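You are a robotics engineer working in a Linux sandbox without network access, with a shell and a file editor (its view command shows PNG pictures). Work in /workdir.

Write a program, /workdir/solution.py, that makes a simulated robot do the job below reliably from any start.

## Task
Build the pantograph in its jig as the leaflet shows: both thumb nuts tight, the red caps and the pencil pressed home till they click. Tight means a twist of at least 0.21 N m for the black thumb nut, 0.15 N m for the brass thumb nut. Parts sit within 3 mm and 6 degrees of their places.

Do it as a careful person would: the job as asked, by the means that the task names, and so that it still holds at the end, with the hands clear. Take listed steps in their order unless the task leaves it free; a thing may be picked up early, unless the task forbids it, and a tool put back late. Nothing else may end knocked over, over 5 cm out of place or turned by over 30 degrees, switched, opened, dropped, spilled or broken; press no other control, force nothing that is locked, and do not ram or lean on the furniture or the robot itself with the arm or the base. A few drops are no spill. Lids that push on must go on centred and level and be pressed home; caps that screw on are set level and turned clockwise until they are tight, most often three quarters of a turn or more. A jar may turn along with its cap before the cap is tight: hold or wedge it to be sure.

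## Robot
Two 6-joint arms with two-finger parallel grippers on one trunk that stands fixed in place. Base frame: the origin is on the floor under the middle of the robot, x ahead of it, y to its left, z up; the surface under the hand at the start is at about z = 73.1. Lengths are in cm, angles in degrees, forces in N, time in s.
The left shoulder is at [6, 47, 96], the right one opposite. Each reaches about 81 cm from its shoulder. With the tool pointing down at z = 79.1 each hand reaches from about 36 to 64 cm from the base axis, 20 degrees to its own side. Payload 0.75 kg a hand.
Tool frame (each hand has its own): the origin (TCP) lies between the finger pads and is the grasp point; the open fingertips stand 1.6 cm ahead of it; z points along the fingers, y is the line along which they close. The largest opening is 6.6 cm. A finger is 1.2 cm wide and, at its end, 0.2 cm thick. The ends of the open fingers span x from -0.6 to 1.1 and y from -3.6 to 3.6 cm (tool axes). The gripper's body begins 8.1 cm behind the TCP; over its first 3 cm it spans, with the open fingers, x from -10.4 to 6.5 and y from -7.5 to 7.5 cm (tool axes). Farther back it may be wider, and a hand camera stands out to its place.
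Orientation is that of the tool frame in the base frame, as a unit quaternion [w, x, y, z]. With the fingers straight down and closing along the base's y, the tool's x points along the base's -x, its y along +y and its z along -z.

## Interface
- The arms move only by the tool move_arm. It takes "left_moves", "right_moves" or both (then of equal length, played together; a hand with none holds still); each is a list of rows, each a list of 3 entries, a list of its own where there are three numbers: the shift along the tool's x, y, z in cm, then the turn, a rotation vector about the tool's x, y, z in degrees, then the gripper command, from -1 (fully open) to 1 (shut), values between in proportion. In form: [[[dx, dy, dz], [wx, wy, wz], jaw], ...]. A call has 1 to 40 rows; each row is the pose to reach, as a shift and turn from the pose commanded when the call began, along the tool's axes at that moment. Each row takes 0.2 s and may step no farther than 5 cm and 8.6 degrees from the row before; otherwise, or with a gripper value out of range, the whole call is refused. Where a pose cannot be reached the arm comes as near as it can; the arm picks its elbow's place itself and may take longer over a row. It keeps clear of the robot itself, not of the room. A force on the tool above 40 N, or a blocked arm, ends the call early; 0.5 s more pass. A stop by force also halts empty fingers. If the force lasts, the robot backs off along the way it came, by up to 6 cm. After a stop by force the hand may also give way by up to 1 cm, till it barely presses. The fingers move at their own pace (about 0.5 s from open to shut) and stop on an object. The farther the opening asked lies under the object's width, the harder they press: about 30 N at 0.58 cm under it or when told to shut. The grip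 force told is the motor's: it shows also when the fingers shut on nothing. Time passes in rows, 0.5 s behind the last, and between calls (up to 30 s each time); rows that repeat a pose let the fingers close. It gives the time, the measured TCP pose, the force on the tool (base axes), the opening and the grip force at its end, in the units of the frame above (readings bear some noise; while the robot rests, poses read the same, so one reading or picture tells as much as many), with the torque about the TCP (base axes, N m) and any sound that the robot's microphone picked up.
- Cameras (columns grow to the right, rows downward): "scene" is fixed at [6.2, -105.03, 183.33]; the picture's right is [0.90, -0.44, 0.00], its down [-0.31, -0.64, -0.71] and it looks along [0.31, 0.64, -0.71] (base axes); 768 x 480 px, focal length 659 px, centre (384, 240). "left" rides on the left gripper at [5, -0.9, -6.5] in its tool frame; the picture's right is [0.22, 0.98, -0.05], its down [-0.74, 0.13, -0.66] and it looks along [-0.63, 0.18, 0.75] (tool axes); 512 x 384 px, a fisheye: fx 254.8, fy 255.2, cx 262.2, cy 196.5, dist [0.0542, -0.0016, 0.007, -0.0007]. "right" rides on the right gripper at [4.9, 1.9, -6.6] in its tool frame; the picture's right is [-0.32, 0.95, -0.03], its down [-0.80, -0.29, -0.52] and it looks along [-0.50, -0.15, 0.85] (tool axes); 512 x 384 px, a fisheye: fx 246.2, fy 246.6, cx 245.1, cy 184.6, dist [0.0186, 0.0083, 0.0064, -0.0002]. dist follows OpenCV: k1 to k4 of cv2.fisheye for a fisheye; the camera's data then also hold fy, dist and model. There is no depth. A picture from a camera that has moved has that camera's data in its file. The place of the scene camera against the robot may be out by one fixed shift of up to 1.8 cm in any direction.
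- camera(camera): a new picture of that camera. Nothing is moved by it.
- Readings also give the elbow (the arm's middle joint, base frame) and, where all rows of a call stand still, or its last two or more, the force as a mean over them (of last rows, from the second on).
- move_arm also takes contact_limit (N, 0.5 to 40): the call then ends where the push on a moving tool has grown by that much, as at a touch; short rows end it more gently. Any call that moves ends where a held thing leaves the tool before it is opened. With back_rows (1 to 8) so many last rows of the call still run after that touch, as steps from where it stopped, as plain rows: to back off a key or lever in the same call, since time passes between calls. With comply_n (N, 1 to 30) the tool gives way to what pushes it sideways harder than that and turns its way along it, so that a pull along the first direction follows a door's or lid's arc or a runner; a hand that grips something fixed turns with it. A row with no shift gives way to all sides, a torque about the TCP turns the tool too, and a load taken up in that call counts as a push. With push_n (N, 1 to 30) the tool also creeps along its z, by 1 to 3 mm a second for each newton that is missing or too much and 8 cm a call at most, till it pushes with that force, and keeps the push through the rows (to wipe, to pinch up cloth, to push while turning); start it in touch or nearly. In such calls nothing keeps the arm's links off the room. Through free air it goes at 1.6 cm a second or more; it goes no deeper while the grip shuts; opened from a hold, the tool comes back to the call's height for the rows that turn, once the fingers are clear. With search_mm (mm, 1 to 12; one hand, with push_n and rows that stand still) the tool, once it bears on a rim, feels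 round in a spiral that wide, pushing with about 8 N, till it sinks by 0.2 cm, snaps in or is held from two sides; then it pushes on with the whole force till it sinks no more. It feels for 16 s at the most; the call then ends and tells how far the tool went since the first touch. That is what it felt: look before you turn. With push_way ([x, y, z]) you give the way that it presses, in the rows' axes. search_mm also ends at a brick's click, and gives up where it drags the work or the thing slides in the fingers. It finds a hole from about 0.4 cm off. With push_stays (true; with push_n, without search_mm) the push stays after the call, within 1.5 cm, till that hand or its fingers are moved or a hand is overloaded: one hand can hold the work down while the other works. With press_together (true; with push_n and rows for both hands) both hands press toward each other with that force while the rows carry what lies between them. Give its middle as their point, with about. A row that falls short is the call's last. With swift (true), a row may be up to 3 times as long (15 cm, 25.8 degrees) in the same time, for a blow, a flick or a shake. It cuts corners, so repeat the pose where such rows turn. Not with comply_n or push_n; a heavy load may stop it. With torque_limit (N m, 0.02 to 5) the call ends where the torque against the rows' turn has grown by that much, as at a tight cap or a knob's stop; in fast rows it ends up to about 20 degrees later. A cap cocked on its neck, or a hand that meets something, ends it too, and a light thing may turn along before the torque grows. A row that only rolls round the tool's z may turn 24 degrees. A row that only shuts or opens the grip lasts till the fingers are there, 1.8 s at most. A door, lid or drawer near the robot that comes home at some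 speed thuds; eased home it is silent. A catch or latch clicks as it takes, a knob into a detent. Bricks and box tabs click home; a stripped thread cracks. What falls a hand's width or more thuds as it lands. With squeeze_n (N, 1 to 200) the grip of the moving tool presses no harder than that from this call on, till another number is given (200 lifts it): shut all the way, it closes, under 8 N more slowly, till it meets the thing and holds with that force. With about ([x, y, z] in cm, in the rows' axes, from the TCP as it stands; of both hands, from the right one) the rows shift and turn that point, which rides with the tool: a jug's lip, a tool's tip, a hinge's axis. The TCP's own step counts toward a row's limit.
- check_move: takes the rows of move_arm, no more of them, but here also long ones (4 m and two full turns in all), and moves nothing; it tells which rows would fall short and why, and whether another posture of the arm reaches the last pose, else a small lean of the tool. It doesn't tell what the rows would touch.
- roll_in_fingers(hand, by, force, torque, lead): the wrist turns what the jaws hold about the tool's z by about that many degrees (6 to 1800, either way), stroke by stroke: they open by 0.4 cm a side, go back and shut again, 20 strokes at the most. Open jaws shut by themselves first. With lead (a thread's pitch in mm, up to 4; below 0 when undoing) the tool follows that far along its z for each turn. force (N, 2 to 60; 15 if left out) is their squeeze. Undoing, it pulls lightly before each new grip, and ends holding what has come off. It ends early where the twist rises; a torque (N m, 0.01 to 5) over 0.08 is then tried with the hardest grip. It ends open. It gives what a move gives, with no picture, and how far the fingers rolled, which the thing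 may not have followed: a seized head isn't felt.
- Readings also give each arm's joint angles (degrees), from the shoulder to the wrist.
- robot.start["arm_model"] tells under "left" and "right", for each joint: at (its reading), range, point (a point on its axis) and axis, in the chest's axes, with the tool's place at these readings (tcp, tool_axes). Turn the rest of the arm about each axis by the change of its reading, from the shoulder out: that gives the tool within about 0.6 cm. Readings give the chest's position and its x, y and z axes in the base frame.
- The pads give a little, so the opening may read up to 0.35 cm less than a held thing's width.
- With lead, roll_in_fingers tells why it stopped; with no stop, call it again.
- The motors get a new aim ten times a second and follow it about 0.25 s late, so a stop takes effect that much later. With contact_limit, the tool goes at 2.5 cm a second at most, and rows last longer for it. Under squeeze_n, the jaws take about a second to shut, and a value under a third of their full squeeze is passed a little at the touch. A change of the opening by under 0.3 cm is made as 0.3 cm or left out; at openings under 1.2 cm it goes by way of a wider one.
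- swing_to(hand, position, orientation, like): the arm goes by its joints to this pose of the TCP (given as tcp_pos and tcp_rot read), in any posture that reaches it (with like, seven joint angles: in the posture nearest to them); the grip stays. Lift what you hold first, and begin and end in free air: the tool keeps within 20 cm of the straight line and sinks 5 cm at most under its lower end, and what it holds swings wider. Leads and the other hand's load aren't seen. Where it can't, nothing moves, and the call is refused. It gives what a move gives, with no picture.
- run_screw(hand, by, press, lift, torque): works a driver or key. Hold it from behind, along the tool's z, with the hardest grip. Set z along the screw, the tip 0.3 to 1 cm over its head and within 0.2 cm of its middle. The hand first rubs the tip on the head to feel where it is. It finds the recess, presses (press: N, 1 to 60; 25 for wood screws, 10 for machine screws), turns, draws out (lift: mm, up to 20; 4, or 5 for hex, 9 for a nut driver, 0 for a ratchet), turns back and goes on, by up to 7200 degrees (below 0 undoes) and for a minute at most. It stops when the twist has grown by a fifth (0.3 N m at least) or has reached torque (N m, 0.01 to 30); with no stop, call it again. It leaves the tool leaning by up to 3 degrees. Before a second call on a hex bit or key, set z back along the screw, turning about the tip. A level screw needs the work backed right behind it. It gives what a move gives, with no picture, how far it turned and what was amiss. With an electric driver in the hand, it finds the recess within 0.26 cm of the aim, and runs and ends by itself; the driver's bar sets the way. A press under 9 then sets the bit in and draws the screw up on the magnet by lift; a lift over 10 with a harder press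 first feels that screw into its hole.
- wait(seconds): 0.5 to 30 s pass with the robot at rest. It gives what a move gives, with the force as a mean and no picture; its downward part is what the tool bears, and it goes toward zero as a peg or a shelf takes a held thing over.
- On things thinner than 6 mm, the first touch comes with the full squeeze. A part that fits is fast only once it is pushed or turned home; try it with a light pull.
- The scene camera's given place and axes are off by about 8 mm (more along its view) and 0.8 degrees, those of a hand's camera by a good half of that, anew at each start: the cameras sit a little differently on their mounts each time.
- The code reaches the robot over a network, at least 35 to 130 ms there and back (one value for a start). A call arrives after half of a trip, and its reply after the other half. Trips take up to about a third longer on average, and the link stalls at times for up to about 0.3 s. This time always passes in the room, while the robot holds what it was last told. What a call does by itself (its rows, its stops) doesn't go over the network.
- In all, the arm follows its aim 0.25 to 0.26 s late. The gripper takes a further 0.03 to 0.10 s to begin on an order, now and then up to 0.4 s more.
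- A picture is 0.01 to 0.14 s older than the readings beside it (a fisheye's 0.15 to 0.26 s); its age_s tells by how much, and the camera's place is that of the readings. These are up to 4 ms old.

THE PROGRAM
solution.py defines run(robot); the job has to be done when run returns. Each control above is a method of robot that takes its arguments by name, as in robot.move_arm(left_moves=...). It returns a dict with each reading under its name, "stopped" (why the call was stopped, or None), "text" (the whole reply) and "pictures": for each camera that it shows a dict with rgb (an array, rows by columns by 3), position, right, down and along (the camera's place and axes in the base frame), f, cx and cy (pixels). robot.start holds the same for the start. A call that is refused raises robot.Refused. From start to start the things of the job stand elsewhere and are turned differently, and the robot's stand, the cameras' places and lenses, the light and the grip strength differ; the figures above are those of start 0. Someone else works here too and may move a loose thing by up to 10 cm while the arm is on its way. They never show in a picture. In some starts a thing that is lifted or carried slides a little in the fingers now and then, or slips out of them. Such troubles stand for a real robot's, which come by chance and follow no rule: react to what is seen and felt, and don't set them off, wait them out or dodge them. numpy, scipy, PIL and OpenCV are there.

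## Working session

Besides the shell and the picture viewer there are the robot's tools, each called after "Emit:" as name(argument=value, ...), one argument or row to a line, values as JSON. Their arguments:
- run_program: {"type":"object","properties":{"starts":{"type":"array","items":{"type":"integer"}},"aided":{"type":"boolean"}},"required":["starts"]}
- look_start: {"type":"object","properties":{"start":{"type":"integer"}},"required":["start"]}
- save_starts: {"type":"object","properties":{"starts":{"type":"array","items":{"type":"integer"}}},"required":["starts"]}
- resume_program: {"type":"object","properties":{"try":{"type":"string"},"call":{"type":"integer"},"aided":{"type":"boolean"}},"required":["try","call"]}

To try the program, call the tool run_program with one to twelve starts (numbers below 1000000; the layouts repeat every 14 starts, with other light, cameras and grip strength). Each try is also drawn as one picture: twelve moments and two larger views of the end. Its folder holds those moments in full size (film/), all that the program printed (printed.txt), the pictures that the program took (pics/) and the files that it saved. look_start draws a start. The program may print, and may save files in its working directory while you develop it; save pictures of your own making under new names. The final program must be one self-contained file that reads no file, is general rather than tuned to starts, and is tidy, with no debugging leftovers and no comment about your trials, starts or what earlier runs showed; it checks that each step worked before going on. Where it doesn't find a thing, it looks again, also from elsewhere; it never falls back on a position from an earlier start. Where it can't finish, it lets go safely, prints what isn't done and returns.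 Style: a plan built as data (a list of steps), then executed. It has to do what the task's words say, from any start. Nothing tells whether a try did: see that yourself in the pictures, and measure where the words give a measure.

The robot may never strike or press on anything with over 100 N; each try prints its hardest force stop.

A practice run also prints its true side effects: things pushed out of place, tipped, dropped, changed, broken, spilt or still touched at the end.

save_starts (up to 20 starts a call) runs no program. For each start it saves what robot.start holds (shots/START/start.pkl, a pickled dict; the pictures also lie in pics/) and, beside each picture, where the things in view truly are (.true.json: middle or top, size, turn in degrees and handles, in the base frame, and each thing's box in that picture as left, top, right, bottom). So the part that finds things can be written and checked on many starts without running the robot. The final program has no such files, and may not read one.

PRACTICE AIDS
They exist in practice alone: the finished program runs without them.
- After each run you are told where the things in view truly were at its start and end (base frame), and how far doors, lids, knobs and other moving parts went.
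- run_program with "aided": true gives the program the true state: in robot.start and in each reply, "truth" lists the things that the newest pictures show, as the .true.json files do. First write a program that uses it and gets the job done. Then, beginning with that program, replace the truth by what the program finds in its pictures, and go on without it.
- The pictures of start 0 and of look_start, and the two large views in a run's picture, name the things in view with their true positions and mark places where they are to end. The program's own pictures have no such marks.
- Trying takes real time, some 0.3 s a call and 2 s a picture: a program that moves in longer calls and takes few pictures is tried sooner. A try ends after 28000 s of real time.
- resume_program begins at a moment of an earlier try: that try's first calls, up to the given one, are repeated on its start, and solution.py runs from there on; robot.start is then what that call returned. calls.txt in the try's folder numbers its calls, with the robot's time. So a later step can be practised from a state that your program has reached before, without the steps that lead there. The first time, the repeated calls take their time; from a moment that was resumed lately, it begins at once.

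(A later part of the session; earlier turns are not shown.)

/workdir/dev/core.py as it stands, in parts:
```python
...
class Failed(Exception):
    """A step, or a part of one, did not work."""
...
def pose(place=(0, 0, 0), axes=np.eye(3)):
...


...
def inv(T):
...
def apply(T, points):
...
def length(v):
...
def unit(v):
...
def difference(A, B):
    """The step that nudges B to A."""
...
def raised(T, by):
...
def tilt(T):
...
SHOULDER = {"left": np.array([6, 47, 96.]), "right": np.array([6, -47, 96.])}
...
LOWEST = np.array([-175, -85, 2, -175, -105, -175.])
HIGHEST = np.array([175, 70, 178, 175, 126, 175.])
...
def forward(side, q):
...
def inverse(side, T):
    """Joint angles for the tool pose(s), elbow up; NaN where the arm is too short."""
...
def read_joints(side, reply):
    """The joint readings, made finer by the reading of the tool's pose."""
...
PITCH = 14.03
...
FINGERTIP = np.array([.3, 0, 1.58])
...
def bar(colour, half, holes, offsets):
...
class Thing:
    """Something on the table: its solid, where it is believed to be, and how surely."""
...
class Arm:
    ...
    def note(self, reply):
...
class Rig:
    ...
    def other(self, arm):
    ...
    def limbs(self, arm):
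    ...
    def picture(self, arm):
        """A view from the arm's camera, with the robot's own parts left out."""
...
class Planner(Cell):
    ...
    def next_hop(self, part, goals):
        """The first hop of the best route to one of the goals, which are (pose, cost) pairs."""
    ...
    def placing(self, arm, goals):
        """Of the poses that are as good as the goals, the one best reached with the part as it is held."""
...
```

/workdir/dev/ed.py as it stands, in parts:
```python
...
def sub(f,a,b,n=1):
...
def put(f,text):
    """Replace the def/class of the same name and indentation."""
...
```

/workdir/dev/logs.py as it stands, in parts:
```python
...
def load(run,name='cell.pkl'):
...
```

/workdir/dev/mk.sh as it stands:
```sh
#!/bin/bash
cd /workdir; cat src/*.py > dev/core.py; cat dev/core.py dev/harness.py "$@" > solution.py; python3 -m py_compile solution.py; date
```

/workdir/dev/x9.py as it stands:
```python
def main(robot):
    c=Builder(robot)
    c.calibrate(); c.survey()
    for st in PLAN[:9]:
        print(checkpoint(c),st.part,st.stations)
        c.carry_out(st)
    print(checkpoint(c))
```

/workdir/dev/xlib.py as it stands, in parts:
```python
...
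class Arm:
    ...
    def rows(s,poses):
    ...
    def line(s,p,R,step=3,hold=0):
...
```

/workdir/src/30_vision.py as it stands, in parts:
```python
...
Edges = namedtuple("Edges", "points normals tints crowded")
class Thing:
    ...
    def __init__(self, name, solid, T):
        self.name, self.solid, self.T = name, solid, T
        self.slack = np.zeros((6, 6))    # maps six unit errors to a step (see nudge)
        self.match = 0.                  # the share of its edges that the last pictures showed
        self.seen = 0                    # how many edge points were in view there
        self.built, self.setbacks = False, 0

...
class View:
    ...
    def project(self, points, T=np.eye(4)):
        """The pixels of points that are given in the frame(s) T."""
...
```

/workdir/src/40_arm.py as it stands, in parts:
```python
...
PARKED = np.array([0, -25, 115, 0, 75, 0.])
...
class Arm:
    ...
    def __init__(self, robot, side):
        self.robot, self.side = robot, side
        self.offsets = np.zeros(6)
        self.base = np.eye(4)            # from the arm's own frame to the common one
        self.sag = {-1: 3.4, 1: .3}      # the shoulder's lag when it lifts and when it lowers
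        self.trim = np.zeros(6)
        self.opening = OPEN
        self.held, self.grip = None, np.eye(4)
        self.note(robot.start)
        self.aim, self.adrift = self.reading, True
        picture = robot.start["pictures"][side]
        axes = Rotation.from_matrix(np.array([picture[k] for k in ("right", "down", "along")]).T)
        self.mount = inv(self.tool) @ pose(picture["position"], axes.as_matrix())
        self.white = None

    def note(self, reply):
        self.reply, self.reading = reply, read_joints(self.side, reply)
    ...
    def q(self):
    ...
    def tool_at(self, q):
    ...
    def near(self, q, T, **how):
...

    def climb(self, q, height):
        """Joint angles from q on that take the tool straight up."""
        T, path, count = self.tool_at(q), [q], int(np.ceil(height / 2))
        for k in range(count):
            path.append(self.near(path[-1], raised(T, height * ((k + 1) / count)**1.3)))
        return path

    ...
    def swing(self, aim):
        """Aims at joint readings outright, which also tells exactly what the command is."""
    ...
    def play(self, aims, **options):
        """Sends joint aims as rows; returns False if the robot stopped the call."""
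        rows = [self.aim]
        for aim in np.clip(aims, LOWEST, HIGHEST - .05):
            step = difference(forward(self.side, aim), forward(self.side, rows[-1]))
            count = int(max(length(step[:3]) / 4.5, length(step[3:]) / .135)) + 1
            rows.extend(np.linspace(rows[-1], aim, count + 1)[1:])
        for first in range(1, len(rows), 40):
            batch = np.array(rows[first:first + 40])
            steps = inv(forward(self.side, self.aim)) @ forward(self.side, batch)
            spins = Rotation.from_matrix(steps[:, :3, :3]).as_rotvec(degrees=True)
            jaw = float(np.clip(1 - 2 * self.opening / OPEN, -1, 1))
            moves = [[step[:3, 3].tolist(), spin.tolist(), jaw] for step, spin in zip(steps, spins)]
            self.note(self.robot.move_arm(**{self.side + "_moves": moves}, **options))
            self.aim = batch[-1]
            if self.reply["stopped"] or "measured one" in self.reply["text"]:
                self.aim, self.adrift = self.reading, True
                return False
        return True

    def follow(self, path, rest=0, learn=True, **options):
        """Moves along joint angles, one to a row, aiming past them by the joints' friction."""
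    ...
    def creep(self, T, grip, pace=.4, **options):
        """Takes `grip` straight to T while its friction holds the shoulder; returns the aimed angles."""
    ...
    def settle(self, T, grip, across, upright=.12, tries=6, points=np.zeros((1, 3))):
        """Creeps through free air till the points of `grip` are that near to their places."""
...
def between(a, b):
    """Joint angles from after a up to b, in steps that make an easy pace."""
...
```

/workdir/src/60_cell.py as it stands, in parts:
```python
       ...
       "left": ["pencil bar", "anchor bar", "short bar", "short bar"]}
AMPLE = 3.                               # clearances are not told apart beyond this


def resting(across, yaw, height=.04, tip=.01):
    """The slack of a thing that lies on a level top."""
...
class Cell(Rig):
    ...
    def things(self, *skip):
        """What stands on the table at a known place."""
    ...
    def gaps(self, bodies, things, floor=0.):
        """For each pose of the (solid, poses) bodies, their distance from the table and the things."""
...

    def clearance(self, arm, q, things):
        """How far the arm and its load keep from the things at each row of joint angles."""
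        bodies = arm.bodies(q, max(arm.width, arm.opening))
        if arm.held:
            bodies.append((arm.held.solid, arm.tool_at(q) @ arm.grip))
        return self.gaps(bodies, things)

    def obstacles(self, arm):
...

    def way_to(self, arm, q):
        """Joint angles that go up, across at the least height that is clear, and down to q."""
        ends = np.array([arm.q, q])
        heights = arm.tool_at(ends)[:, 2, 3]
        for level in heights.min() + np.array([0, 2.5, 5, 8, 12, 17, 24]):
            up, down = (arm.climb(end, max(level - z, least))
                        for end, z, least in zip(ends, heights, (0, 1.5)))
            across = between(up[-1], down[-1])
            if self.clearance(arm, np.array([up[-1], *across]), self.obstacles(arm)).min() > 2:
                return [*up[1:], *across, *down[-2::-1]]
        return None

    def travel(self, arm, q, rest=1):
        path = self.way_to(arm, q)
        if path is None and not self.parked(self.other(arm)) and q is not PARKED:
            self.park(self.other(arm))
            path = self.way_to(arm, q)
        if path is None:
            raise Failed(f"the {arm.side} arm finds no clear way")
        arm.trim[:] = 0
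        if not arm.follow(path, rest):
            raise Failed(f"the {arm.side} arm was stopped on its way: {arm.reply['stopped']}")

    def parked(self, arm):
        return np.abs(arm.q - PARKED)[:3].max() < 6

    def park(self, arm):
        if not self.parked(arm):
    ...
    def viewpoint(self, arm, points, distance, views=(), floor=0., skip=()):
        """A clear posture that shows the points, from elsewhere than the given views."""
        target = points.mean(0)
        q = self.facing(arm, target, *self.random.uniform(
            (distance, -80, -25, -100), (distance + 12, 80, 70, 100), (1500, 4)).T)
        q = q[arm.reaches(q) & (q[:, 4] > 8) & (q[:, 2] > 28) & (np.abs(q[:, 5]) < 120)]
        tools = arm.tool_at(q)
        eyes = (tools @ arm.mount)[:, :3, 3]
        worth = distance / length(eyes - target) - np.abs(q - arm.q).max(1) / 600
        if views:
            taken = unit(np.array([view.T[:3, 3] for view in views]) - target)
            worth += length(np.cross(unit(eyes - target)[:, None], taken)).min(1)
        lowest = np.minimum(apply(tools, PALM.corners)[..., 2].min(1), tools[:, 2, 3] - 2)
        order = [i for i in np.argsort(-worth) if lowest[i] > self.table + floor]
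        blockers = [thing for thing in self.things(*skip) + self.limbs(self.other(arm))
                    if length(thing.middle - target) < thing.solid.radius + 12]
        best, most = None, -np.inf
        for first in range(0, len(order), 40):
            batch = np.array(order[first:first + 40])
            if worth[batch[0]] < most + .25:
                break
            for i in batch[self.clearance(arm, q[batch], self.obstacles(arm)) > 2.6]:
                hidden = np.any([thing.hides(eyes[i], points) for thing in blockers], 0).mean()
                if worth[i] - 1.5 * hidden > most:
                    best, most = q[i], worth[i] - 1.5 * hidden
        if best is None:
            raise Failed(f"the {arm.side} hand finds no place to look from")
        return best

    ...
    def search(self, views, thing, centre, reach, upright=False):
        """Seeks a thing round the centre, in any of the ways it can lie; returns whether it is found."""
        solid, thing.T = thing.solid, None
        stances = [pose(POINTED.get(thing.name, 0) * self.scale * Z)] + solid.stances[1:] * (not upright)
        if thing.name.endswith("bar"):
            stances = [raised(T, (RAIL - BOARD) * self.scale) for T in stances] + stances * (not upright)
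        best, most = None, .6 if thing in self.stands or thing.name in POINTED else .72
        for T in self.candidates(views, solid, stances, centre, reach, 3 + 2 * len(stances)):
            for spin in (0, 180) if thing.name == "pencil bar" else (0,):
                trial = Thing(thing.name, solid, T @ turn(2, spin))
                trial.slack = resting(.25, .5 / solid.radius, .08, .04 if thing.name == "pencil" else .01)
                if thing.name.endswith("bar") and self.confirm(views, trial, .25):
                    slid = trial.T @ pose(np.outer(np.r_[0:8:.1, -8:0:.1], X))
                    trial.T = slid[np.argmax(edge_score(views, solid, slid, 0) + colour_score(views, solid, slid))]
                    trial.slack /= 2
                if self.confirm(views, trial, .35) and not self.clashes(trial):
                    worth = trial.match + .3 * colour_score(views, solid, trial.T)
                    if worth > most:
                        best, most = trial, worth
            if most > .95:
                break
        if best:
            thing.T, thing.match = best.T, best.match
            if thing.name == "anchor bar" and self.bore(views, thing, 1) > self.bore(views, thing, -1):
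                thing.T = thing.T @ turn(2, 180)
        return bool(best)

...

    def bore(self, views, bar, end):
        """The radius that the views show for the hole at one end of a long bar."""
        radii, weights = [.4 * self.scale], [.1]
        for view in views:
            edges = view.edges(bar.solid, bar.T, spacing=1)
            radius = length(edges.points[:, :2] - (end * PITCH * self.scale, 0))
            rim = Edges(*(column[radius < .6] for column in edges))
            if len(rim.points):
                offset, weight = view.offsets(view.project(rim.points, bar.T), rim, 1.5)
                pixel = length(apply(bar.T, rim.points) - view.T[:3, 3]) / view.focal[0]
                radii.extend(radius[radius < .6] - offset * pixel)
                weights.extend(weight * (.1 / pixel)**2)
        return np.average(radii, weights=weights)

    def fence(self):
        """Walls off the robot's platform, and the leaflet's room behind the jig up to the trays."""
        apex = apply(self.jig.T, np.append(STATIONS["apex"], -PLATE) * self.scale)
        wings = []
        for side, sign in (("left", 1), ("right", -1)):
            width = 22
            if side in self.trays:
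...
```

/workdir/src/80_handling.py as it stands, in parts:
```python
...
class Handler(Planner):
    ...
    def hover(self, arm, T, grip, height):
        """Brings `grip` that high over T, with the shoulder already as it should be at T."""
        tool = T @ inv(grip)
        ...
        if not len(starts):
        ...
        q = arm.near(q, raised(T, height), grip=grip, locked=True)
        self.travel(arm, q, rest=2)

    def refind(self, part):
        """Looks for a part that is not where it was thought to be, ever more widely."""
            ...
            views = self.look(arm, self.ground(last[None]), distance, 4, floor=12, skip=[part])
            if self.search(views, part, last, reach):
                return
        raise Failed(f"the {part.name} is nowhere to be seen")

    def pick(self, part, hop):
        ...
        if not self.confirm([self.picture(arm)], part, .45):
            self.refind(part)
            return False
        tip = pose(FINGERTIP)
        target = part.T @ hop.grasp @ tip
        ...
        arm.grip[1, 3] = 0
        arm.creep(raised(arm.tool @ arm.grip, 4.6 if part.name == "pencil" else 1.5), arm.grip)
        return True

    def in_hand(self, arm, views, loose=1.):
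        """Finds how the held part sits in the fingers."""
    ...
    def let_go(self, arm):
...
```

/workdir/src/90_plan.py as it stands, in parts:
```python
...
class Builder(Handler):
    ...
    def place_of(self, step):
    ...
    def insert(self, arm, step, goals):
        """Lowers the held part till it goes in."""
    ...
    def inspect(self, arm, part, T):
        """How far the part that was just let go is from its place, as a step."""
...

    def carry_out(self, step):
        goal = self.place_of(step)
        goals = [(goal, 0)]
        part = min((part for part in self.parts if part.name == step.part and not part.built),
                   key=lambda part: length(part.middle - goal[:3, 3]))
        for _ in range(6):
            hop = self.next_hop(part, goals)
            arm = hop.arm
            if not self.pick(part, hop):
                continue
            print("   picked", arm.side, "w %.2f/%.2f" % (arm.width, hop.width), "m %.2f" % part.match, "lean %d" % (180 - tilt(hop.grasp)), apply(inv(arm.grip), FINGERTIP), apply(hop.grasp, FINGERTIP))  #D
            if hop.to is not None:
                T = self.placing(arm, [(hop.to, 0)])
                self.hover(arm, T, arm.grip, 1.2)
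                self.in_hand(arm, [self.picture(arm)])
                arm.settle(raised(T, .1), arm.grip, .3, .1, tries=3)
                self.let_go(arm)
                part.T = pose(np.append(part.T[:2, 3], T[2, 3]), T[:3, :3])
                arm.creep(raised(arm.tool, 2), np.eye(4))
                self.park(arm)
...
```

View /workdir/tmp/a.png

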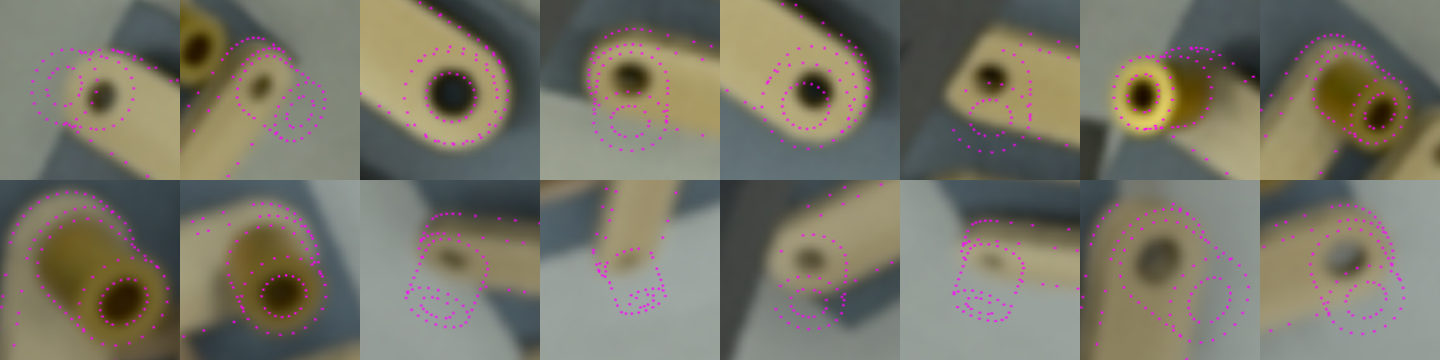

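```bash
cd /workdir/dev && python3 - <<'EOF'
from ed import *
put('src/60_cell.py','''
    def bore(self, views, bar, end):
        """The radius that the views show for the hole at one end of a long bar."""
        middle = (end * PITCH * self.scale, 0)
        points, offsets, weights = self.detail(views, bar, lambda p: length(p[:, :2] - middle) < .6)
        return np.average(np.append(length(points[:, :2] - middle) - offsets, .4 * self.scale),
                          weights=np.append(weights, .1))

    def detail(self, views, thing, chosen):
        """The chosen edge points of the thing, with how far outside them the views' edges lie, and how surely."""
        found = [(np.zeros((1, 3)), [0], [0])]
        for view in views:
            edges = view.edges(thing.solid, thing.T, spacing=1)
            edges = Edges(*(column[chosen(edges.points)] for column in edges))
            if len(edges.points):
                offset, weight = view.offsets(view.project(edges.points, thing.T), edges, 1.3)
                pixel = length(apply(thing.T, edges.points) - view.T[:3, 3]) / view.focal[0]
                found.append((edges.points, offset * pixel, weight))
        return [np.concatenate(column) for column in zip(*found)]
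''')
sub('src/60_cell.py','''                    if worth > most:
                        best, most = trial, worth
            if most > .95:
''','''                    if thing.name == "pencil bar":
                        worth += self.detail(views, trial, lambda p: p[:, 2] > 1)[2].mean() - .55
                    if worth > most:
                        best, most = trial, worth
            if most > 1.05:
''')
put('src/40_arm.py','''
    def shift(self, q, by):
        """Joint angles from q on that move the tool along a straight line."""
        T, path, count = self.tool_at(q), [q], int(np.ceil(length(by) / 2))
        for k in range(count):
            path.append(self.near(path[-1], pose(by * ((k + 1) / count)**1.3) @ T))
        return path
'''.replace('def shift','def climb'))
sub('src/40_arm.py','def climb','def shift')
put('src/60_cell.py','''
    def way_to(self, arm, q):
        """Joint angles that go up, across as low and as far out as is clear, and down to q."""
        ends, ways = np.array([arm.q, q]), []
        heights = arm.tool_at(ends)[:, 2, 3]
        for rise, back in ((0, 0), (2.5, 0), (5, 0), (8, 0), (6, 7), (12, 0), (9, 14), (17, 0), (13, 22), (24, 10)):
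            up, down = (arm.shift(end, Z * max(heights.min() + rise - z, least))
                        for end, z, least in zip(ends, heights, (0, 1.5)))
            for leg in up, down:
                out = (arm.tool_at(leg[-1])[:3, 3] - SHOULDER[arm.side]) * (1, 1, 0)
                leg += arm.shift(leg[-1], -unit(out) * np.clip(length(out) - 38, 0, back))[1:]
            path = np.array([*up, *between(up[-1], down[-1]), *down[-2::-1]])
            spots = arm.tool_at(path)[:, :2, 3]
            aloft = (length(spots - spots[0]) > .3) & (length(spots - spots[-1]) > .3)
            aloft[len(up) - 1:len(path) - len(down) + 1] = True
            ways.append((self.clearance(arm, path[aloft], self.obstacles(arm)).min(), path[1:]))
            if ways[-1][0] > 2:
                break
        return max(ways, key=lambda way: way[0])
''')
put('src/60_cell.py','''
    def travel(self, arm, q, rest=1):
        if arm.adrift:
            arm.follow(arm.shift(arm.q, 5 * Z)[1:])
            arm.swing(arm.aim)
        gap, path = self.way_to(arm, q)
        if gap < 2 and not self.parked(self.other(arm)) and q is not PARKED:
            self.park(self.other(arm))
            gap, path = self.way_to(arm, q)
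        if gap < .8:
            raise Failed(f"the {arm.side} arm finds no clear way")
        arm.trim[:] = 0
        if not arm.follow(path, rest):
            raise Failed(f"the {arm.side} arm was stopped on its way")
''')
sub('src/40_arm.py','''                self.aim, self.adrift = self.reading, True
                return False
''','''                self.aim, self.adrift = self.reading, True
                if self.held and "left the tool" in self.reply["text"]:
                    part, self.held = self.held, None
                    part.astray = True
                    raise Failed(f"the {part.name} slipped from the fingers")
                return False
''')
sub('src/30_vision.py','self.built, self.setbacks = False, 0','self.built, self.astray, self.setbacks = False, False, 0')
sub('src/80_handling.py','''            if self.search(views, part, last, reach):
''','''            if self.search(views, part, last, reach):
                part.astray = False
''')
sub('src/80_handling.py','''            self.refind(part)
            return False
        tip''','''            part.astray = True
            raise Failed(f"the {part.name} is not where it was")
        tip''')
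sub('src/80_handling.py','''            self.refind(part)
            return False
''','''            part.astray = True
            raise Failed(f"the fingers missed the {part.name}")
''')
sub('src/80_handling.py','''else 1.5), arm.grip)
        return True
''','''else 1.5), arm.grip)
        print("   picked", arm.side, "w %.2f/%.2f" % (arm.width, hop.width), "m %.2f" % part.match, "lean %d" % (180 - tilt(hop.grasp)), apply(inv(arm.grip), FINGERTIP), apply(hop.grasp, FINGERTIP))  #D
''')
open('../src/80_handling.py','a').write('''    def set_down(self, arm, T):
        part, T = arm.held, self.placing(arm, [(T, 0)])
        self.hover(arm, T, arm.grip, 1.2)
        self.in_hand(arm, [self.picture(arm)])
        arm.settle(raised(T, .1), arm.grip, .3, .1, tries=3)
        self.let_go(arm)
        part.T = pose(np.append(part.T[:2, 3], T[2, 3]), T[:3, :3])
        arm.creep(raised(arm.tool, 2), np.eye(4))
        self.park(arm)

    def fetch(self, part, goals):
        """Returns the arm that holds the part in a grasp with which it reaches a goal."""
        for _ in range(4):
            if part.astray:
                self.refind(part)
            hop = self.next_hop(part, goals)
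            self.pick(part, hop)
            if hop.to is None:
                return hop.arm
            self.set_down(hop.arm, hop.to)
        raise Failed(f"the {part.name} does not come to lie as it should")


''')
s=open('../src/80_handling.py').read().replace('\n\n\n    def set_down','\n\n    def set_down'); open('../src/80_handling.py','w').write(s)
put('src/90_plan.py','''
    def carry_out(self, step):
        goal = self.place_of(step)
        goals = [(goal, 0)]
        part = min((part for part in self.parts if part.name == step.part and not part.built),
                   key=lambda part: length(part.middle - goal[:3, 3]))
        for _ in range(4):
            try:
                arm = self.fetch(part, goals)
                T = self.insert(arm, step, goals)
                self.let_go(arm)
                self.inspect(arm, part, T)
                part.built = True
                return part, arm
            except Failed as trouble:
                print("   TROUBLE", trouble)  #D
                if not part.astray:
                    raise
''')
EOF
cat >> harness.py <<'EOF'
import builtins
_out=open('trace.txt','w',buffering=1)
def print(*a,**k):
    s=' '.join(map(str,a)); builtins.print('  '*s.startswith(' ')+' '.join(s.split()).replace('[ ','[').replace(' ]',']'),file=_out)
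    if 'TROUBLE' in s: builtins.print(s)
EOF
./mk.sh dev/x9.py;  python3 t2.py 2 3 7 12 5 | cut -c1-250
```

```text
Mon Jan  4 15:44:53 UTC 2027
2 [5: 31.4 18.4 4] 0.82 (0.40 0.30) 0.85 0.79 0.76 [5: 21.4 16.5 1] 0.79 0.75 0.75 s0.63 0.68 0.79 s0.66 0.61 0.79 0.69 0.68 0.67 0.65 err [0.06 0.07 0.05] t 12
3 [5: 31.4 17.7 4] 0.80 (0.42 0.31) 0.84 0.77 0.78 [5: 21.4 18.0 1] 0.76 0.77 0.74 s0.63 0.61 0.83 s0.73 0.59 0.83 0.70 0.74 0.69 0.60 err [0.06 0.07 0.05] t 13
7 [5: 31.8 15.2 4] 0.84 (0.43 0.33) 0.82 0.85 0.83 [5: 22.5 18.2 1] 0.79 0.79 0.72 s0.62 0.67 0.81 s0.67 0.58 0.79 0.72 0.64 0.65 0.62 err [0.08 0.08 0.08] t 12
12 [5: 31.9 17.0 4] 0.86 (0.47 0.35) 0.81 0.83 0.78 [5: 23.2 17.9 1] 0.77 0.77 0.74 s0.75 0.67 0.84 s0.72 0.58 tracer pin YAW -2 0.81 0.74 0.69 0.67 0.67 err [0.05 0.07 0.09] t 15
5 [5: 32.2 19.0 4] 0.82 (0.41 0.34) 0.84 0.73 0.72 [5: 21.9 16.9 1] 0.79 0.75 0.74 s0.60 0.71 0.80 s0.71 0.62 0.79 0.71 0.69 0.65 0.63 err [0.07 0.07 0.07] t 15
```

Emit:
run_program(
  starts=[7,3,4],
  aided=true,
)

```text
start 7: the program ran to its end; ended at 415 s after 160 calls; force stops 0; side effects: pg pin1 is still touched; picture: runs/023_start7/film.png
truly, at the start (base frame, cm): anchor block middle [65.0, -32.8, 75.0], turned -22.0 degrees; tracer pin middle [62.5, -47.2, 75.2], turned -77.0 degrees; pivot pin middle [47.6, -38.6, 75.3], turned 178.0 degrees; pivot pin middle [51.6, -46.3, 75.3], turned 76.0 degrees; pivot pin middle [53.3, -50.6, 75.3], turned -142.0 degrees; anchor bar middle [40.1, 34.7, 74.4], turned 177.0 degrees; pencil bar middle [40.2, 30.9, 75.2], turned 177.0 degrees; short bar middle [32.4, 25.5, 74.4], turned 0.0 degrees; short bar middle [32.9, 20.6, 74.4], turned -8.0 degrees; black thumb nut middle [68.0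, -41.7, 74.2], turned 131.0 degrees; brass thumb nut middle [60.2, -40.9, 74.2], turned -113.0 degrees; pivot cap middle [53.1, -37.3, 74.2], turned 94.0 degrees; pivot cap middle [53.2, -41.9, 74.2], turned 13.0 degrees; pivot cap middle [56.1, -48.9, 74.2], turned 153.0 degrees; green pencil middle [69.1, -45.7, 78.3], turned -167.0 degrees; parts board middle [40.4, 27.7, 73.5], turned -94.0 degrees
truly, at the end (base frame, cm): anchor block middle [43.2, 9.7, 75.3], turned 93.0 degrees; tracer pin middle [44.1, -8.2, 75.6], turned 3.0 degrees; pivot pin middle [65.4, -7.0, 75.6], turned -57.0 degrees; pivot pin middle [54.5, 1.6, 102.4], turned -166.0 degrees; pivot pin middle [53.2, -50.5, 75.3], turned -142.0 degrees; anchor bar middle [40.1, 34.7, 74.4], turned 177.0 degrees; pencil bar middle [40.2, 30.9, 75.2], turned 177.0 degrees; short bar middle [32.4, 25.5, 74.4], turned 0.0 degrees; short bar middle [32.9, 20.6, 74.4], turned -8.0 degrees; black thumb nut middle [67.9, -41.7, 74.2], turned 131.0 degrees; brass thumb nut middle [60.1, -40.9, 74.2], turned -113.0 degrees; pivot cap middle [53.0, -37.3, 74.2], turned 93.0 degrees; pivot cap middle [53.1, -41.8, 74.2], turned 13.0 degrees; pivot cap middle [56.0, -48.9, 74.2], turned 153.0 degrees; green pencil middle [69.0, -45.7, 78.3], turned -167.0 degrees; leaflet middle [78.4, 7.5, 85.4], turned -85.0 degrees
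Traceback (most recent call last):
  File "solution.py", line 1634, in run
    try: main(tap)
         ~~~~^^^^^
  File "solution.py", line 1672, in main
    c.carry_out(st)
    ~~~~~~~~~~~^^^^
  File "solution.py", line 1600, in carry_out
    T = self.insert(arm, step, goals)
  File "solution.py", line 1562, in insert
    arm.settle(at(-.1, .4 + lead), arm.grip, .1, .2)
    ~~~~~~~~~~^^^^^^^^^^^^^^^^^^^^^^^^^^^^^^^^^^^^^^
  File "solution.py", line 839, in settle
    miss = self.creep(T, grip) - self.q
           ~~~~~~~~~~^^^^^^^^^
  File "solution.py", line 833, in creep
    self.follow(path[1:], **options)
    ~~~~~~~~~~~^^^^^^^^^^^^^^^^^^^^^
  File "solution.py", line 816, in follow
    done = self.play([*aims] + [aims[-1]] * rest, **options)
  File "solution.py", line 791, in play
    self.note(self.robot.move_arm(**{self.side + "_moves": moves}, **options))
              ~~~~~~~~~~~~~~~~~~~^^^^^^^^^^^^^^^^^^^^^^^^^^^^^^^^^^^^^^^^^^^^
  File "solution.py", line 1622, in call
    try: r=getattr(s._r,name)(**k)
           ~~~~~~~~~~~~~~~~~~^^^^^
Refused: row 10 steps farther than a row can; nothing moved

start 3: the program ran to its end; ended at 271 s after 98 calls; force stops 1, the hardest at 40 N; side effects: pg anchor is still touched; picture: runs/023_start3/film.png
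truly, at the start (base frame, cm): anchor block middle [53.5, -21.3, 74.4], turned 110.0 degrees; tracer pin middle [61.3, -33.5, 74.7], turned 145.0 degrees; pivot pin middle [43.3, -35.2, 74.7], turned 137.0 degrees; pivot pin middle [51.7, -37.6, 74.7], turned -95.0 degrees; pivot pin middle [55.9, -39.9, 74.7], turned -127.0 degrees; anchor bar middle [61.6, 46.6, 74.1], turned 6.0 degrees; pencil bar middle [62.1, 40.4, 74.8], turned 180.0 degrees; short bar middle [56.0, 36.5, 74.1], turned 4.0 degrees; short bar middle [57.2, 31.2, 74.1], turned -176.0 degrees; black thumb nut middle [59.7, -25.9, 73.7], turned 78.0 degrees; brass thumb nut middle [57.8, -31.6, 73.7], turned -150.0 degrees; pivot cap middle [49.8, -32.0, 73.6], turned -59.0 degrees; pivot cap middle [52.5, -33.9, 73.6], turned -84.0 degrees; pivot cap middle [56.6, -37.3, 73.6], turned -84.0 degrees; green pencil middle [65.1, -28.3, 77.6], turned -125.0 degrees; parts board middle [55.3, -31.7, 74.8], turned -35.0 degrees
truly, at the end (base frame, cm): anchor block middle [44.7, 22.3, 75.3], turned 85.0 degrees; tracer pin middle [61.3, -33.5, 74.7], turned 145.0 degrees; pivot pin middle [43.3, -35.2, 74.7], turned 137.0 degrees; pivot pin middle [51.7, -37.6, 74.7], turned -95.0 degrees; pivot pin middle [55.9, -39.9, 74.7], turned -127.0 degrees; anchor bar middle [61.6, 46.6, 74.1], turned 6.0 degrees; pencil bar middle [62.1, 40.4, 74.8], turned 180.0 degrees; short bar middle [56.0, 36.5, 74.1], turned 4.0 degrees; short bar middle [57.2, 31.2, 74.1], turned -176.0 degrees; black thumb nut middle [59.7, -25.9, 73.7], turned 78.0 degrees; brass thumb nut middle [57.8, -31.6, 73.7], turned -150.0 degrees; pivot cap middle [49.8, -32.0, 73.6], turned -59.0 degrees; pivot cap middle [52.5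, -33.9, 73.6], turned -84.0 degrees; pivot cap middle [56.6, -37.3, 73.6], turned -84.0 degrees; green pencil middle [65.1, -28.3, 77.6], turned -125.0 degrees; parts board middle [63.4, 39.9, 73.1], turned -82.0 degrees
   TROUBLE the right arm was stopped on its way
Traceback (most recent call last):
  File "solution.py", line 1634, in run
    try: main(tap)
         ~~~~^^^^^
  File "solution.py", line 1672, in main
    c.carry_out(st)
    ~~~~~~~~~~~^^^^
  File "solution.py", line 1600, in carry_out
    T = self.insert(arm, step, goals)
  File "solution.py", line 1556, in insert
    if not self.in_hand(arm, self.witness(arm, part, anew=look % 2 == 0)):
                             ~~~~~~~~~~~~^^^^^^^^^^^^^^^^^^^^^^^^^^^^^^^
  File "solution.py", line 1534, in witness
    return self.look(other, points, 11 + part.solid.radius, 1, views, skip=[part])
           ~~~~~~~~~^^^^^^^^^^^^^^^^^^^^^^^^^^^^^^^^^^^^^^^^^^^^^^^^^^^^^^^^^^^^^^
  File "solution.py", line 1137, in look
    self.travel(arm, self.viewpoint(arm, points, distance, views, **how), rest=2)
    ~~~~~~~~~~~^^^^^^^^^^^^^^^^^^^^^^^^^^^^^^^^^^^^^^^^^^^^^^^^^^^^^^^^^^^^^^^^^^
  File "solution.py", line 1093, in travel
    raise Failed(f"the {arm.side} arm was stopped on its way")
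<run_path>.Failed: the right arm was stopped on its way

start 4: the program ran to its end; ended at 388 s after 154 calls; force stops 0; side effects: pg pin1 is still touched; picture: runs/023_start4/film.png
truly, at the start (base frame, cm): anchor block middle [70.5, -39.8, 75.1], turned -89.0 degrees; tracer pin middle [60.6, -51.8, 75.4], turned 77.0 degrees; pivot pin middle [52.8, -38.1, 75.4], turned -18.0 degrees; pivot pin middle [51.5, -41.0, 75.4], turned -149.0 degrees; pivot pin middle [51.2, -45.8, 75.4], turned 131.0 degrees; anchor bar middle [52.6, 37.8, 74.8], turned 2.0 degrees; pencil bar middle [53.8, 33.3, 75.5], turned 178.0 degrees; short bar middle [47.8, 26.1, 74.8], turned 175.0 degrees; short bar middle [47.9, 21.5, 74.8], turned 6.0 degrees; black thumb nut middle [65.5, -49.3, 74.4], turned 107.0 degrees; brass thumb nut middle [60.8, -43.9, 74.4], turned -83.0 degrees; pivot cap middle [58.2, -37.6, 74.4], turned 49.0 degrees; pivot cap middle [54.8, -44.0, 74.4], turned 138.0 degrees; pivot cap middle [54.9, -50.9, 74.4], turned 40.0 degrees; green pencil middle [66.9, -53.8, 78.4], turned 163.0 degrees; parts board middle [54.1, 30.2, 73.8], turned -82.0 degrees
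truly, at the end (base frame, cm): anchor block middle [44.5, 8.9, 75.4], turned -83.0 degrees; tracer pin middle [46.4, -8.7, 75.7], turned 97.0 degrees; pivot pin middle [67.3, -6.4, 75.7], turned 110.0 degrees; pivot pin middle [55.5, 1.0, 101.8], turned 171.0 degrees; pivot pin middle [51.1, -45.8, 75.4], turned 130.0 degrees; anchor bar middle [52.6, 37.8, 74.8], turned 2.0 degrees; pencil bar middle [53.8, 33.3, 75.5], turned 178.0 degrees; short bar middle [47.8, 26.1, 74.8], turned 175.0 degrees; short bar middle [47.9, 21.5, 74.8], turned 6.0 degrees; black thumb nut middle [65.4, -49.4, 74.4], turned 107.0 degrees; brass thumb nut middle [60.7, -43.9, 74.4], turned -83.0 degrees; pivot cap middle [58.2, -37.6, 74.4], turned 49.0 degrees; pivot cap middle [54.7, -44.0, 74.4], turned 138.0 degrees; pivot cap middle [54.8, -50.8, 74.4], turned 40.0 degrees; green pencil middle [66.8, -53.8, 78.4], turned 163.0 degrees; leaflet middle [84.0, -7.5, 86.8], turned -80.0 degrees
   TROUBLE the left arm finds no clear way
Traceback (most recent call last):
  File "solution.py", line 1634, in run
    try: main(tap)
         ~~~~^^^^^
  File "solution.py", line 1672, in main
    c.carry_out(st)
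    ~~~~~~~~~~~^^^^
  File "solution.py", line 1600, in carry_out
    T = self.insert(arm, step, goals)
  File "solution.py", line 1556, in insert
    if not self.in_hand(arm, self.witness(arm, part, anew=look % 2 == 0)):
                             ~~~~~~~~~~~~^^^^^^^^^^^^^^^^^^^^^^^^^^^^^^^
  File "solution.py", line 1534, in witness
    return self.look(other, points, 11 + part.solid.radius, 1, views, skip=[part])
           ~~~~~~~~~^^^^^^^^^^^^^^^^^^^^^^^^^^^^^^^^^^^^^^^^^^^^^^^^^^^^^^^^^^^^^^
  File "solution.py", line 1137, in look
    self.travel(arm, self.viewpoint(arm, points, distance, views, **how), rest=2)
    ~~~~~~~~~~~^^^^^^^^^^^^^^^^^^^^^^^^^^^^^^^^^^^^^^^^^^^^^^^^^^^^^^^^^^^^^^^^^^
  File "solution.py", line 1090, in travel
    raise Failed(f"the {arm.side} arm finds no clear way")
<run_path>.Failed: the left arm finds no clear way
```

```bash
cd /workdir && tail -4 runs/023_start3/trace.txt; python3 -c "
import cv2
im=cv2.imread('runs/023_start3/film.png'); h=im.shape[0]; cv2.imwrite('tmp/a.png',im[int(h*.6):])"; cd dev; cat > t5.py <<'EOF'
from logs import *
import os
n,c,L=load('023_start3',[f for f in os.listdir('../runs/023_start3') if 'cell' in f][0])
for i in (96,98): print(L[i][0],[ (k,len(v)) for k,v in L[i][1].items()],[L[i][2][s+'_joint angles'] for s in SHOULDER],[L[i][2][s+'_force'] for s in SHOULDER])
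for a in c.arms: a.note(L[98][2])
a=c.arms[1]
print([(t.name,c.clearance(a,a.q[None],[t]).round(1)) for t in c.obstacles(a) if c.clearance(a,a.q[None],[t])<3])
m=L[98][1]['right_moves']; T=forward('right',read_joints('right',L[96][2]))
for r in m: print(inverse('right',T@pose(r[0],Rotation.from_rotvec(r[1],degrees=True).as_matrix())).round())
EOF
python3 t5.py
```

```text
  picked left w 0.68/0.68 m 0.76 lean 0 [0. 0.01 1.78] [-0. -0. 1.76]
  [98] move_arm: stopped in row 4 (right hand): the force on the tool passed its limit at 40 N (the readings are from after the stop) (hand on the other arm); the commanded pose is now the measured one ['stops so far: 1, the hardest at 40 N', 'stopped in row 4 (right hand): the force on the tool passed its limit at 40 N (the readings are from after the stop) (hand on the other arm); the commanded pose is now the measured one']
  TROUBLE the right arm was stopped on its way
cpu 19 calls 98Traceback (most recent call last):
  File "/workdir/dev/t5.py", line 4, in <module>
    for i in (96,98): print(L[i][0],[ (k,len(v)) for k,v in L[i][1].items()],[L[i][2][s+'_joint angles'] for s in SHOULDER],[L[i][2][s+'_force'] for s in SHOULDER])
                                                                              ~~~~~~~^^^^^^^^^^^^^^^^^^^
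KeyError: 'left_joint angles'
```

View /workdir/tmp/a.png

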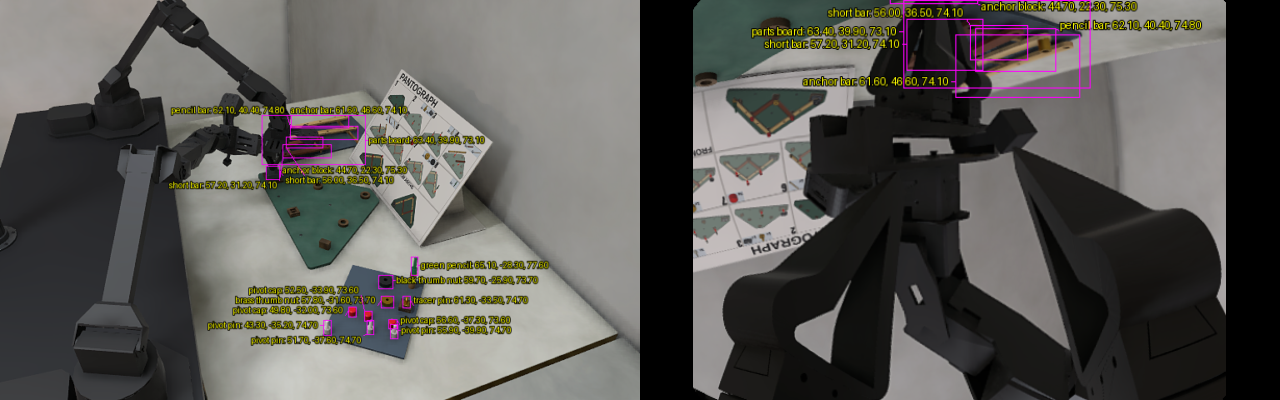

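```bash
cd /workdir/dev && python3 - <<'EOF'
from ed import *
put('src/60_cell.py','''
    def way_to(self, arm, q):
        """Joint angles that go up, across as low and far out as is clear, and down to q; with their clearance."""
        ends, ways = np.array([arm.q, q]), []
        heights = arm.tool_at(ends)[:, 2, 3]
        for rise, back in DETOURS:
            up, down = (arm.shift(end, Z * max(heights.min() + rise - z, least))
                        for end, z, least in zip(ends, heights, (0, 1.5)))
            for leg in up, down:
                out = (arm.tool_at(leg[-1])[:3, 3] - SHOULDER[arm.side]) * (1, 1, 0)
                leg += arm.shift(leg[-1], -unit(out) * np.clip(length(out) - 38, 0, back))[1:]
            path = np.array([*up, *between(up[-1], down[-1]), *down[-2::-1]])
            spots = arm.tool_at(path)[:, :2, 3]
            aloft = (length(spots - spots[0]) > .6) & (length(spots - spots[-1]) > .6)
            aloft[len(up) - 1:len(path) - len(down) + 1] |= np.abs(q - arm.q)[[0, 5]].max() > 8 or aloft.any()
            gap = min(self.clearance(arm, path[aloft], self.things(arm.held)).min(initial=AMPLE),
                      self.clearance(arm, path[1:], self.limbs(self.other(arm)), -np.inf).min(),
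                      self.clearance(arm, path[1:], self.walls, -np.inf).min() + .8)
            ways.append((gap, path[1:]))
            if gap > 2:
                break
        return max(ways, key=lambda way: way[0])
''')
sub('src/60_cell.py','''not told apart beyond this
''','''not told apart beyond this
DETOURS = [(0, 0), (2.5, 0), (5, 0), (2.5, 7), (8, 0), (6, 7), (2.5, 15), (12, 0), (9, 15), (17, 0),
           (5, 25), (13, 25), (24, 10)]      # how far a way rises, and how far it is drawn in
''')
sub('src/60_cell.py','def clearance(self, arm, q, things):','def clearance(self, arm, q, things, floor=0.):')
sub('src/60_cell.py','return self.gaps(bodies, things)','return self.gaps(bodies, things, floor)')
put('src/60_cell.py','''
    def travel(self, arm, q, rest=1, first=False):
        """Goes to q by a clear way; if this arm comes `first`, the other makes room for it."""
        if arm.adrift:
            arm.follow(arm.shift(arm.q, 4 * Z)[1:])
            arm.swing(arm.aim)
        gap, path = self.way_to(arm, q)
        if gap < 2 and first:
            self.park(self.other(arm))
            gap, path = self.way_to(arm, q)
        if gap < .8:
            raise Failed(f"the {arm.side} arm finds no clear way")
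        arm.trim[:] = 0
        if not arm.follow(path, rest):
            raise Failed(f"the {arm.side} arm was stopped on its way")
''')
sub('src/80_handling.py','self.travel(arm, q, rest=2)','self.travel(arm, q, rest=2, first=True)')
sub('src/60_cell.py','''        best, most = None, -np.inf
        for first''','''        sway = [Thing("limb", limb.solid, raised(limb.T, by)) for limb in self.limbs(self.other(arm)) for by in (-3, 4)]
        best, most = None, -np.inf
        for first''')
sub('src/60_cell.py','self.obstacles(arm)) > 2.6]','self.obstacles(arm) + sway) > 2.6]')
sub('src/60_cell.py','''                if worth[i] - 1.5 * hidden > most:''','''                if worth[i] - 1.5 * hidden > most and self.way_to(arm, q[i])[0] > 1.5:''')
sub('src/40_arm.py','''        rows = [self.aim]
        for aim in np.clip(aims, LOWEST, HIGHEST - .05):
            step = difference(forward(self.side, aim), forward(self.side, rows[-1]))
            count = int(max(length(step[:3]) / 4.5, length(step[3:]) / .135)) + 1
            rows.extend(np.linspace(rows[-1], aim, count + 1)[1:])
''','''        rows, aims = [self.aim], list(np.clip(aims, LOWEST, HIGHEST - .05))
        while aims:
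            step = difference(forward(self.side, aims[0]), forward(self.side, rows[-1]))
            count = int(max(length(step[:3]) / 4.8, length(step[3:]) / .14)) + 1
            if count > 1:
                aims[:1] = np.linspace(rows[-1], aims[0], count + 1)[1:]
            else:
                rows.append(aims.pop(0))
''')
EOF
./mk.sh dev/x9.py
```

```text
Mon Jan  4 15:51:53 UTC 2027
```

Emit:
run_program(
  starts=[7,3,4],
  aided=true,
)

```text
start 7: the program ran to its end; ended at 251 s after 83 calls; force stops 0; side effects: pg anchor is still touched; picture: runs/024_start7/film.png
truly, at the start (base frame, cm): anchor block middle [65.0, -32.8, 75.0], turned -22.0 degrees; tracer pin middle [62.5, -47.2, 75.2], turned -77.0 degrees; pivot pin middle [47.6, -38.6, 75.3], turned 178.0 degrees; pivot pin middle [51.6, -46.3, 75.3], turned 76.0 degrees; pivot pin middle [53.3, -50.6, 75.3], turned -142.0 degrees; anchor bar middle [40.1, 34.7, 74.4], turned 177.0 degrees; pencil bar middle [40.2, 30.9, 75.2], turned 177.0 degrees; short bar middle [32.4, 25.5, 74.4], turned 0.0 degrees; short bar middle [32.9, 20.6, 74.4], turned -8.0 degrees; black thumb nut middle [68.0, -41.7, 74.2], turned 131.0 degrees; brass thumb nut middle [60.2, -40.9, 74.2], turned -113.0 degrees; pivot cap middle [53.1, -37.3, 74.2], turned 94.0 degrees; pivot cap middle [53.2, -41.9, 74.2], turned 13.0 degrees; pivot cap middle [56.1, -48.9, 74.2], turned 153.0 degrees; green pencil middle [69.1, -45.7, 78.3], turned -167.0 degrees; parts board middle [40.4, 27.7, 73.5], turned -94.0 degrees
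truly, at the end (base frame, cm): anchor block middle [65.0, -32.6, 76.1], turned -22.0 degrees; tracer pin middle [62.5, -47.2, 75.2], turned -77.0 degrees; pivot pin middle [47.6, -38.6, 75.3], turned 178.0 degrees; pivot pin middle [51.6, -46.3, 75.3], turned 76.0 degrees; pivot pin middle [53.3, -50.6, 75.3], turned -142.0 degrees; anchor bar middle [40.1, 34.7, 74.4], turned 177.0 degrees; pencil bar middle [40.2, 30.9, 75.2], turned 177.0 degrees; short bar middle [32.4, 25.5, 74.4], turned 0.0 degrees; short bar middle [32.9, 20.6, 74.4], turned -8.0 degrees; black thumb nut middle [68.0, -41.7, 74.2], turned 131.0 degrees; brass thumb nut middle [60.2, -40.9, 74.2], turned -113.0 degrees; pivot cap middle [53.1, -37.3, 74.2], turned 94.0 degrees; pivot cap middle [53.2, -41.9, 74.2], turned 13.0 degrees; pivot cap middle [56.1, -48.9, 74.2], turned 153.0 degrees; green pencil middle [69.1, -45.7, 78.3], turned -167.0 degrees; parts board middle [59.1, -41.6, 75.4], turned -77.0 degrees
   TROUBLE the right arm finds no clear way
Traceback (most recent call last):
  File "solution.py", line 1644, in run
    try: main(tap)
         ~~~~^^^^^
  File "solution.py", line 1682, in main
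    c.carry_out(st)
    ~~~~~~~~~~~^^^^
  File "solution.py", line 1610, in carry_out
    T = self.insert(arm, step, goals)
  File "solution.py", line 1564, in insert
    self.hover(arm, at(0, 0), arm.grip, 1. + lead)
    ~~~~~~~~~~^^^^^^^^^^^^^^^^^^^^^^^^^^^^^^^^^^^^
  File "solution.py", line 1430, in hover
    self.travel(arm, q, rest=2, first=True)
    ~~~~~~~~~~~^^^^^^^^^^^^^^^^^^^^^^^^^^^^
  File "solution.py", line 1099, in travel
    raise Failed(f"the {arm.side} arm finds no clear way")
<run_path>.Failed: the right arm finds no clear way

start 3: the program ran to its end; ended at 671 s after 321 calls; force stops 0; side effects: none; picture: runs/024_start3/film.png
truly, at the start (base frame, cm): anchor block middle [53.5, -21.3, 74.4], turned 110.0 degrees; tracer pin middle [61.3, -33.5, 74.7], turned 145.0 degrees; pivot pin middle [43.3, -35.2, 74.7], turned 137.0 degrees; pivot pin middle [51.7, -37.6, 74.7], turned -95.0 degrees; pivot pin middle [55.9, -39.9, 74.7], turned -127.0 degrees; anchor bar middle [61.6, 46.6, 74.1], turned 6.0 degrees; pencil bar middle [62.1, 40.4, 74.8], turned 180.0 degrees; short bar middle [56.0, 36.5, 74.1], turned 4.0 degrees; short bar middle [57.2, 31.2, 74.1], turned -176.0 degrees; black thumb nut middle [59.7, -25.9, 73.7], turned 78.0 degrees; brass thumb nut middle [57.8, -31.6, 73.7], turned -150.0 degrees; pivot cap middle [49.8, -32.0, 73.6], turned -59.0 degrees; pivot cap middle [52.5, -33.9, 73.6], turned -84.0 degrees; pivot cap middle [56.6, -37.3, 73.6], turned -84.0 degrees; green pencil middle [65.1, -28.3, 77.6], turned -125.0 degrees; parts board middle [55.3, -31.7, 74.8], turned -35.0 degrees
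truly, at the end (base frame, cm): anchor block middle [44.4, 21.1, 74.7], turned 95.0 degrees; tracer pin middle [46.1, 4.0, 75.0], turned -175.0 degrees; pivot pin middle [55.5, 13.5, 75.0], turned -145.0 degrees; pivot pin middle [66.5, 5.9, 75.0], turned 56.0 degrees; pivot pin middle [57.2, -3.7, 75.0], turned -94.0 degrees; anchor bar middle [55.5, 13.5, 74.9], turned -34.0 degrees; pencil bar middle [57.3, -3.7, 76.2], turned -134.0 degrees; short bar middle [50.7, 8.8, 75.5], turned 46.0 degrees; short bar middle [51.6, 0.2, 74.9], turned 146.0 degrees; black thumb nut middle [59.7, -26.0, 73.7], turned 77.0 degrees; brass thumb nut middle [57.8, -31.6, 73.7], turned -151.0 degrees; pivot cap middle [49.8, -32.0, 73.6], turned -59.0 degrees; pivot cap middle [52.5, -34.0, 73.6], turned -84.0 degrees; pivot cap middle [56.6, -37.3, 73.6], turned -84.0 degrees; green pencil middle [65.1, -28.4, 77.6], turned -126.0 degrees; parts board middle [55.3, -31.7, 74.8], turned -36.0 degrees

start 4: the program ran to its end; ended at 227 s after 75 calls; force stops 0; side effects: none; picture: runs/024_start4/film.png
truly, at the start (base frame, cm): anchor block middle [70.5, -39.8, 75.1], turned -89.0 degrees; tracer pin middle [60.6, -51.8, 75.4], turned 77.0 degrees; pivot pin middle [52.8, -38.1, 75.4], turned -18.0 degrees; pivot pin middle [51.5, -41.0, 75.4], turned -149.0 degrees; pivot pin middle [51.2, -45.8, 75.4], turned 131.0 degrees; anchor bar middle [52.6, 37.8, 74.8], turned 2.0 degrees; pencil bar middle [53.8, 33.3, 75.5], turned 178.0 degrees; short bar middle [47.8, 26.1, 74.8], turned 175.0 degrees; short bar middle [47.9, 21.5, 74.8], turned 6.0 degrees; black thumb nut middle [65.5, -49.3, 74.4], turned 107.0 degrees; brass thumb nut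 middle [60.8, -43.9, 74.4], turned -83.0 degrees; pivot cap middle [58.2, -37.6, 74.4], turned 49.0 degrees; pivot cap middle [54.8, -44.0, 74.4], turned 138.0 degrees; pivot cap middle [54.9, -50.9, 74.4], turned 40.0 degrees; green pencil middle [66.9, -53.8, 78.4], turned 163.0 degrees; parts board middle [54.1, 30.2, 73.8], turned -82.0 degrees
truly, at the end (base frame, cm): anchor block middle [70.5, -39.8, 75.1], turned -89.0 degrees; tracer pin middle [60.6, -51.8, 75.4], turned 77.0 degrees; pivot pin middle [52.8, -38.1, 75.4], turned -18.0 degrees; pivot pin middle [51.5, -41.0, 75.4], turned -149.0 degrees; pivot pin middle [51.2, -45.8, 75.4], turned 131.0 degrees; anchor bar middle [52.6, 37.8, 74.8], turned 2.0 degrees; pencil bar middle [53.8, 33.3, 75.5], turned 178.0 degrees; short bar middle [47.8, 26.1, 74.8], turned 175.0 degrees; short bar middle [47.9, 21.5, 74.8], turned 6.0 degrees; black thumb nut middle [65.5, -49.3, 74.4], turned 107.0 degrees; brass thumb nut middle [60.8, -43.9, 74.4], turned -83.0 degrees; pivot cap middle [58.2, -37.6, 74.4], turned 49.0 degrees; pivot cap middle [54.8, -44.0, 74.4], turned 138.0 degrees; pivot cap middle [54.9, -50.9, 74.4], turned 40.0 degrees; green pencil middle [66.9, -53.8, 78.4], turned 163.0 degrees; parts board middle [60.4, -45.4, 75.6], turned -107.0 degrees
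   TROUBLE the right arm finds no clear way
Traceback (most recent call last):
  File "solution.py", line 1644, in run
    try: main(tap)
         ~~~~^^^^^
  File "solution.py", line 1682, in main
    c.carry_out(st)
    ~~~~~~~~~~~^^^^
  File "solution.py", line 1609, in carry_out
    arm = self.fetch(part, goals)
  File "solution.py", line 1499, in fetch
    self.pick(part, hop)
    ~~~~~~~~~^^^^^^^^^^^
  File "solution.py", line 1447, in pick
    self.hover(arm, part.T @ hop.grasp, np.eye(4), 2.5)
    ~~~~~~~~~~^^^^^^^^^^^^^^^^^^^^^^^^^^^^^^^^^^^^^^^^^
  File "solution.py", line 1430, in hover
    self.travel(arm, q, rest=2, first=True)
    ~~~~~~~~~~~^^^^^^^^^^^^^^^^^^^^^^^^^^^^
  File "solution.py", line 1099, in travel
    raise Failed(f"the {arm.side} arm finds no clear way")
<run_path>.Failed: the right arm finds no clear way
```

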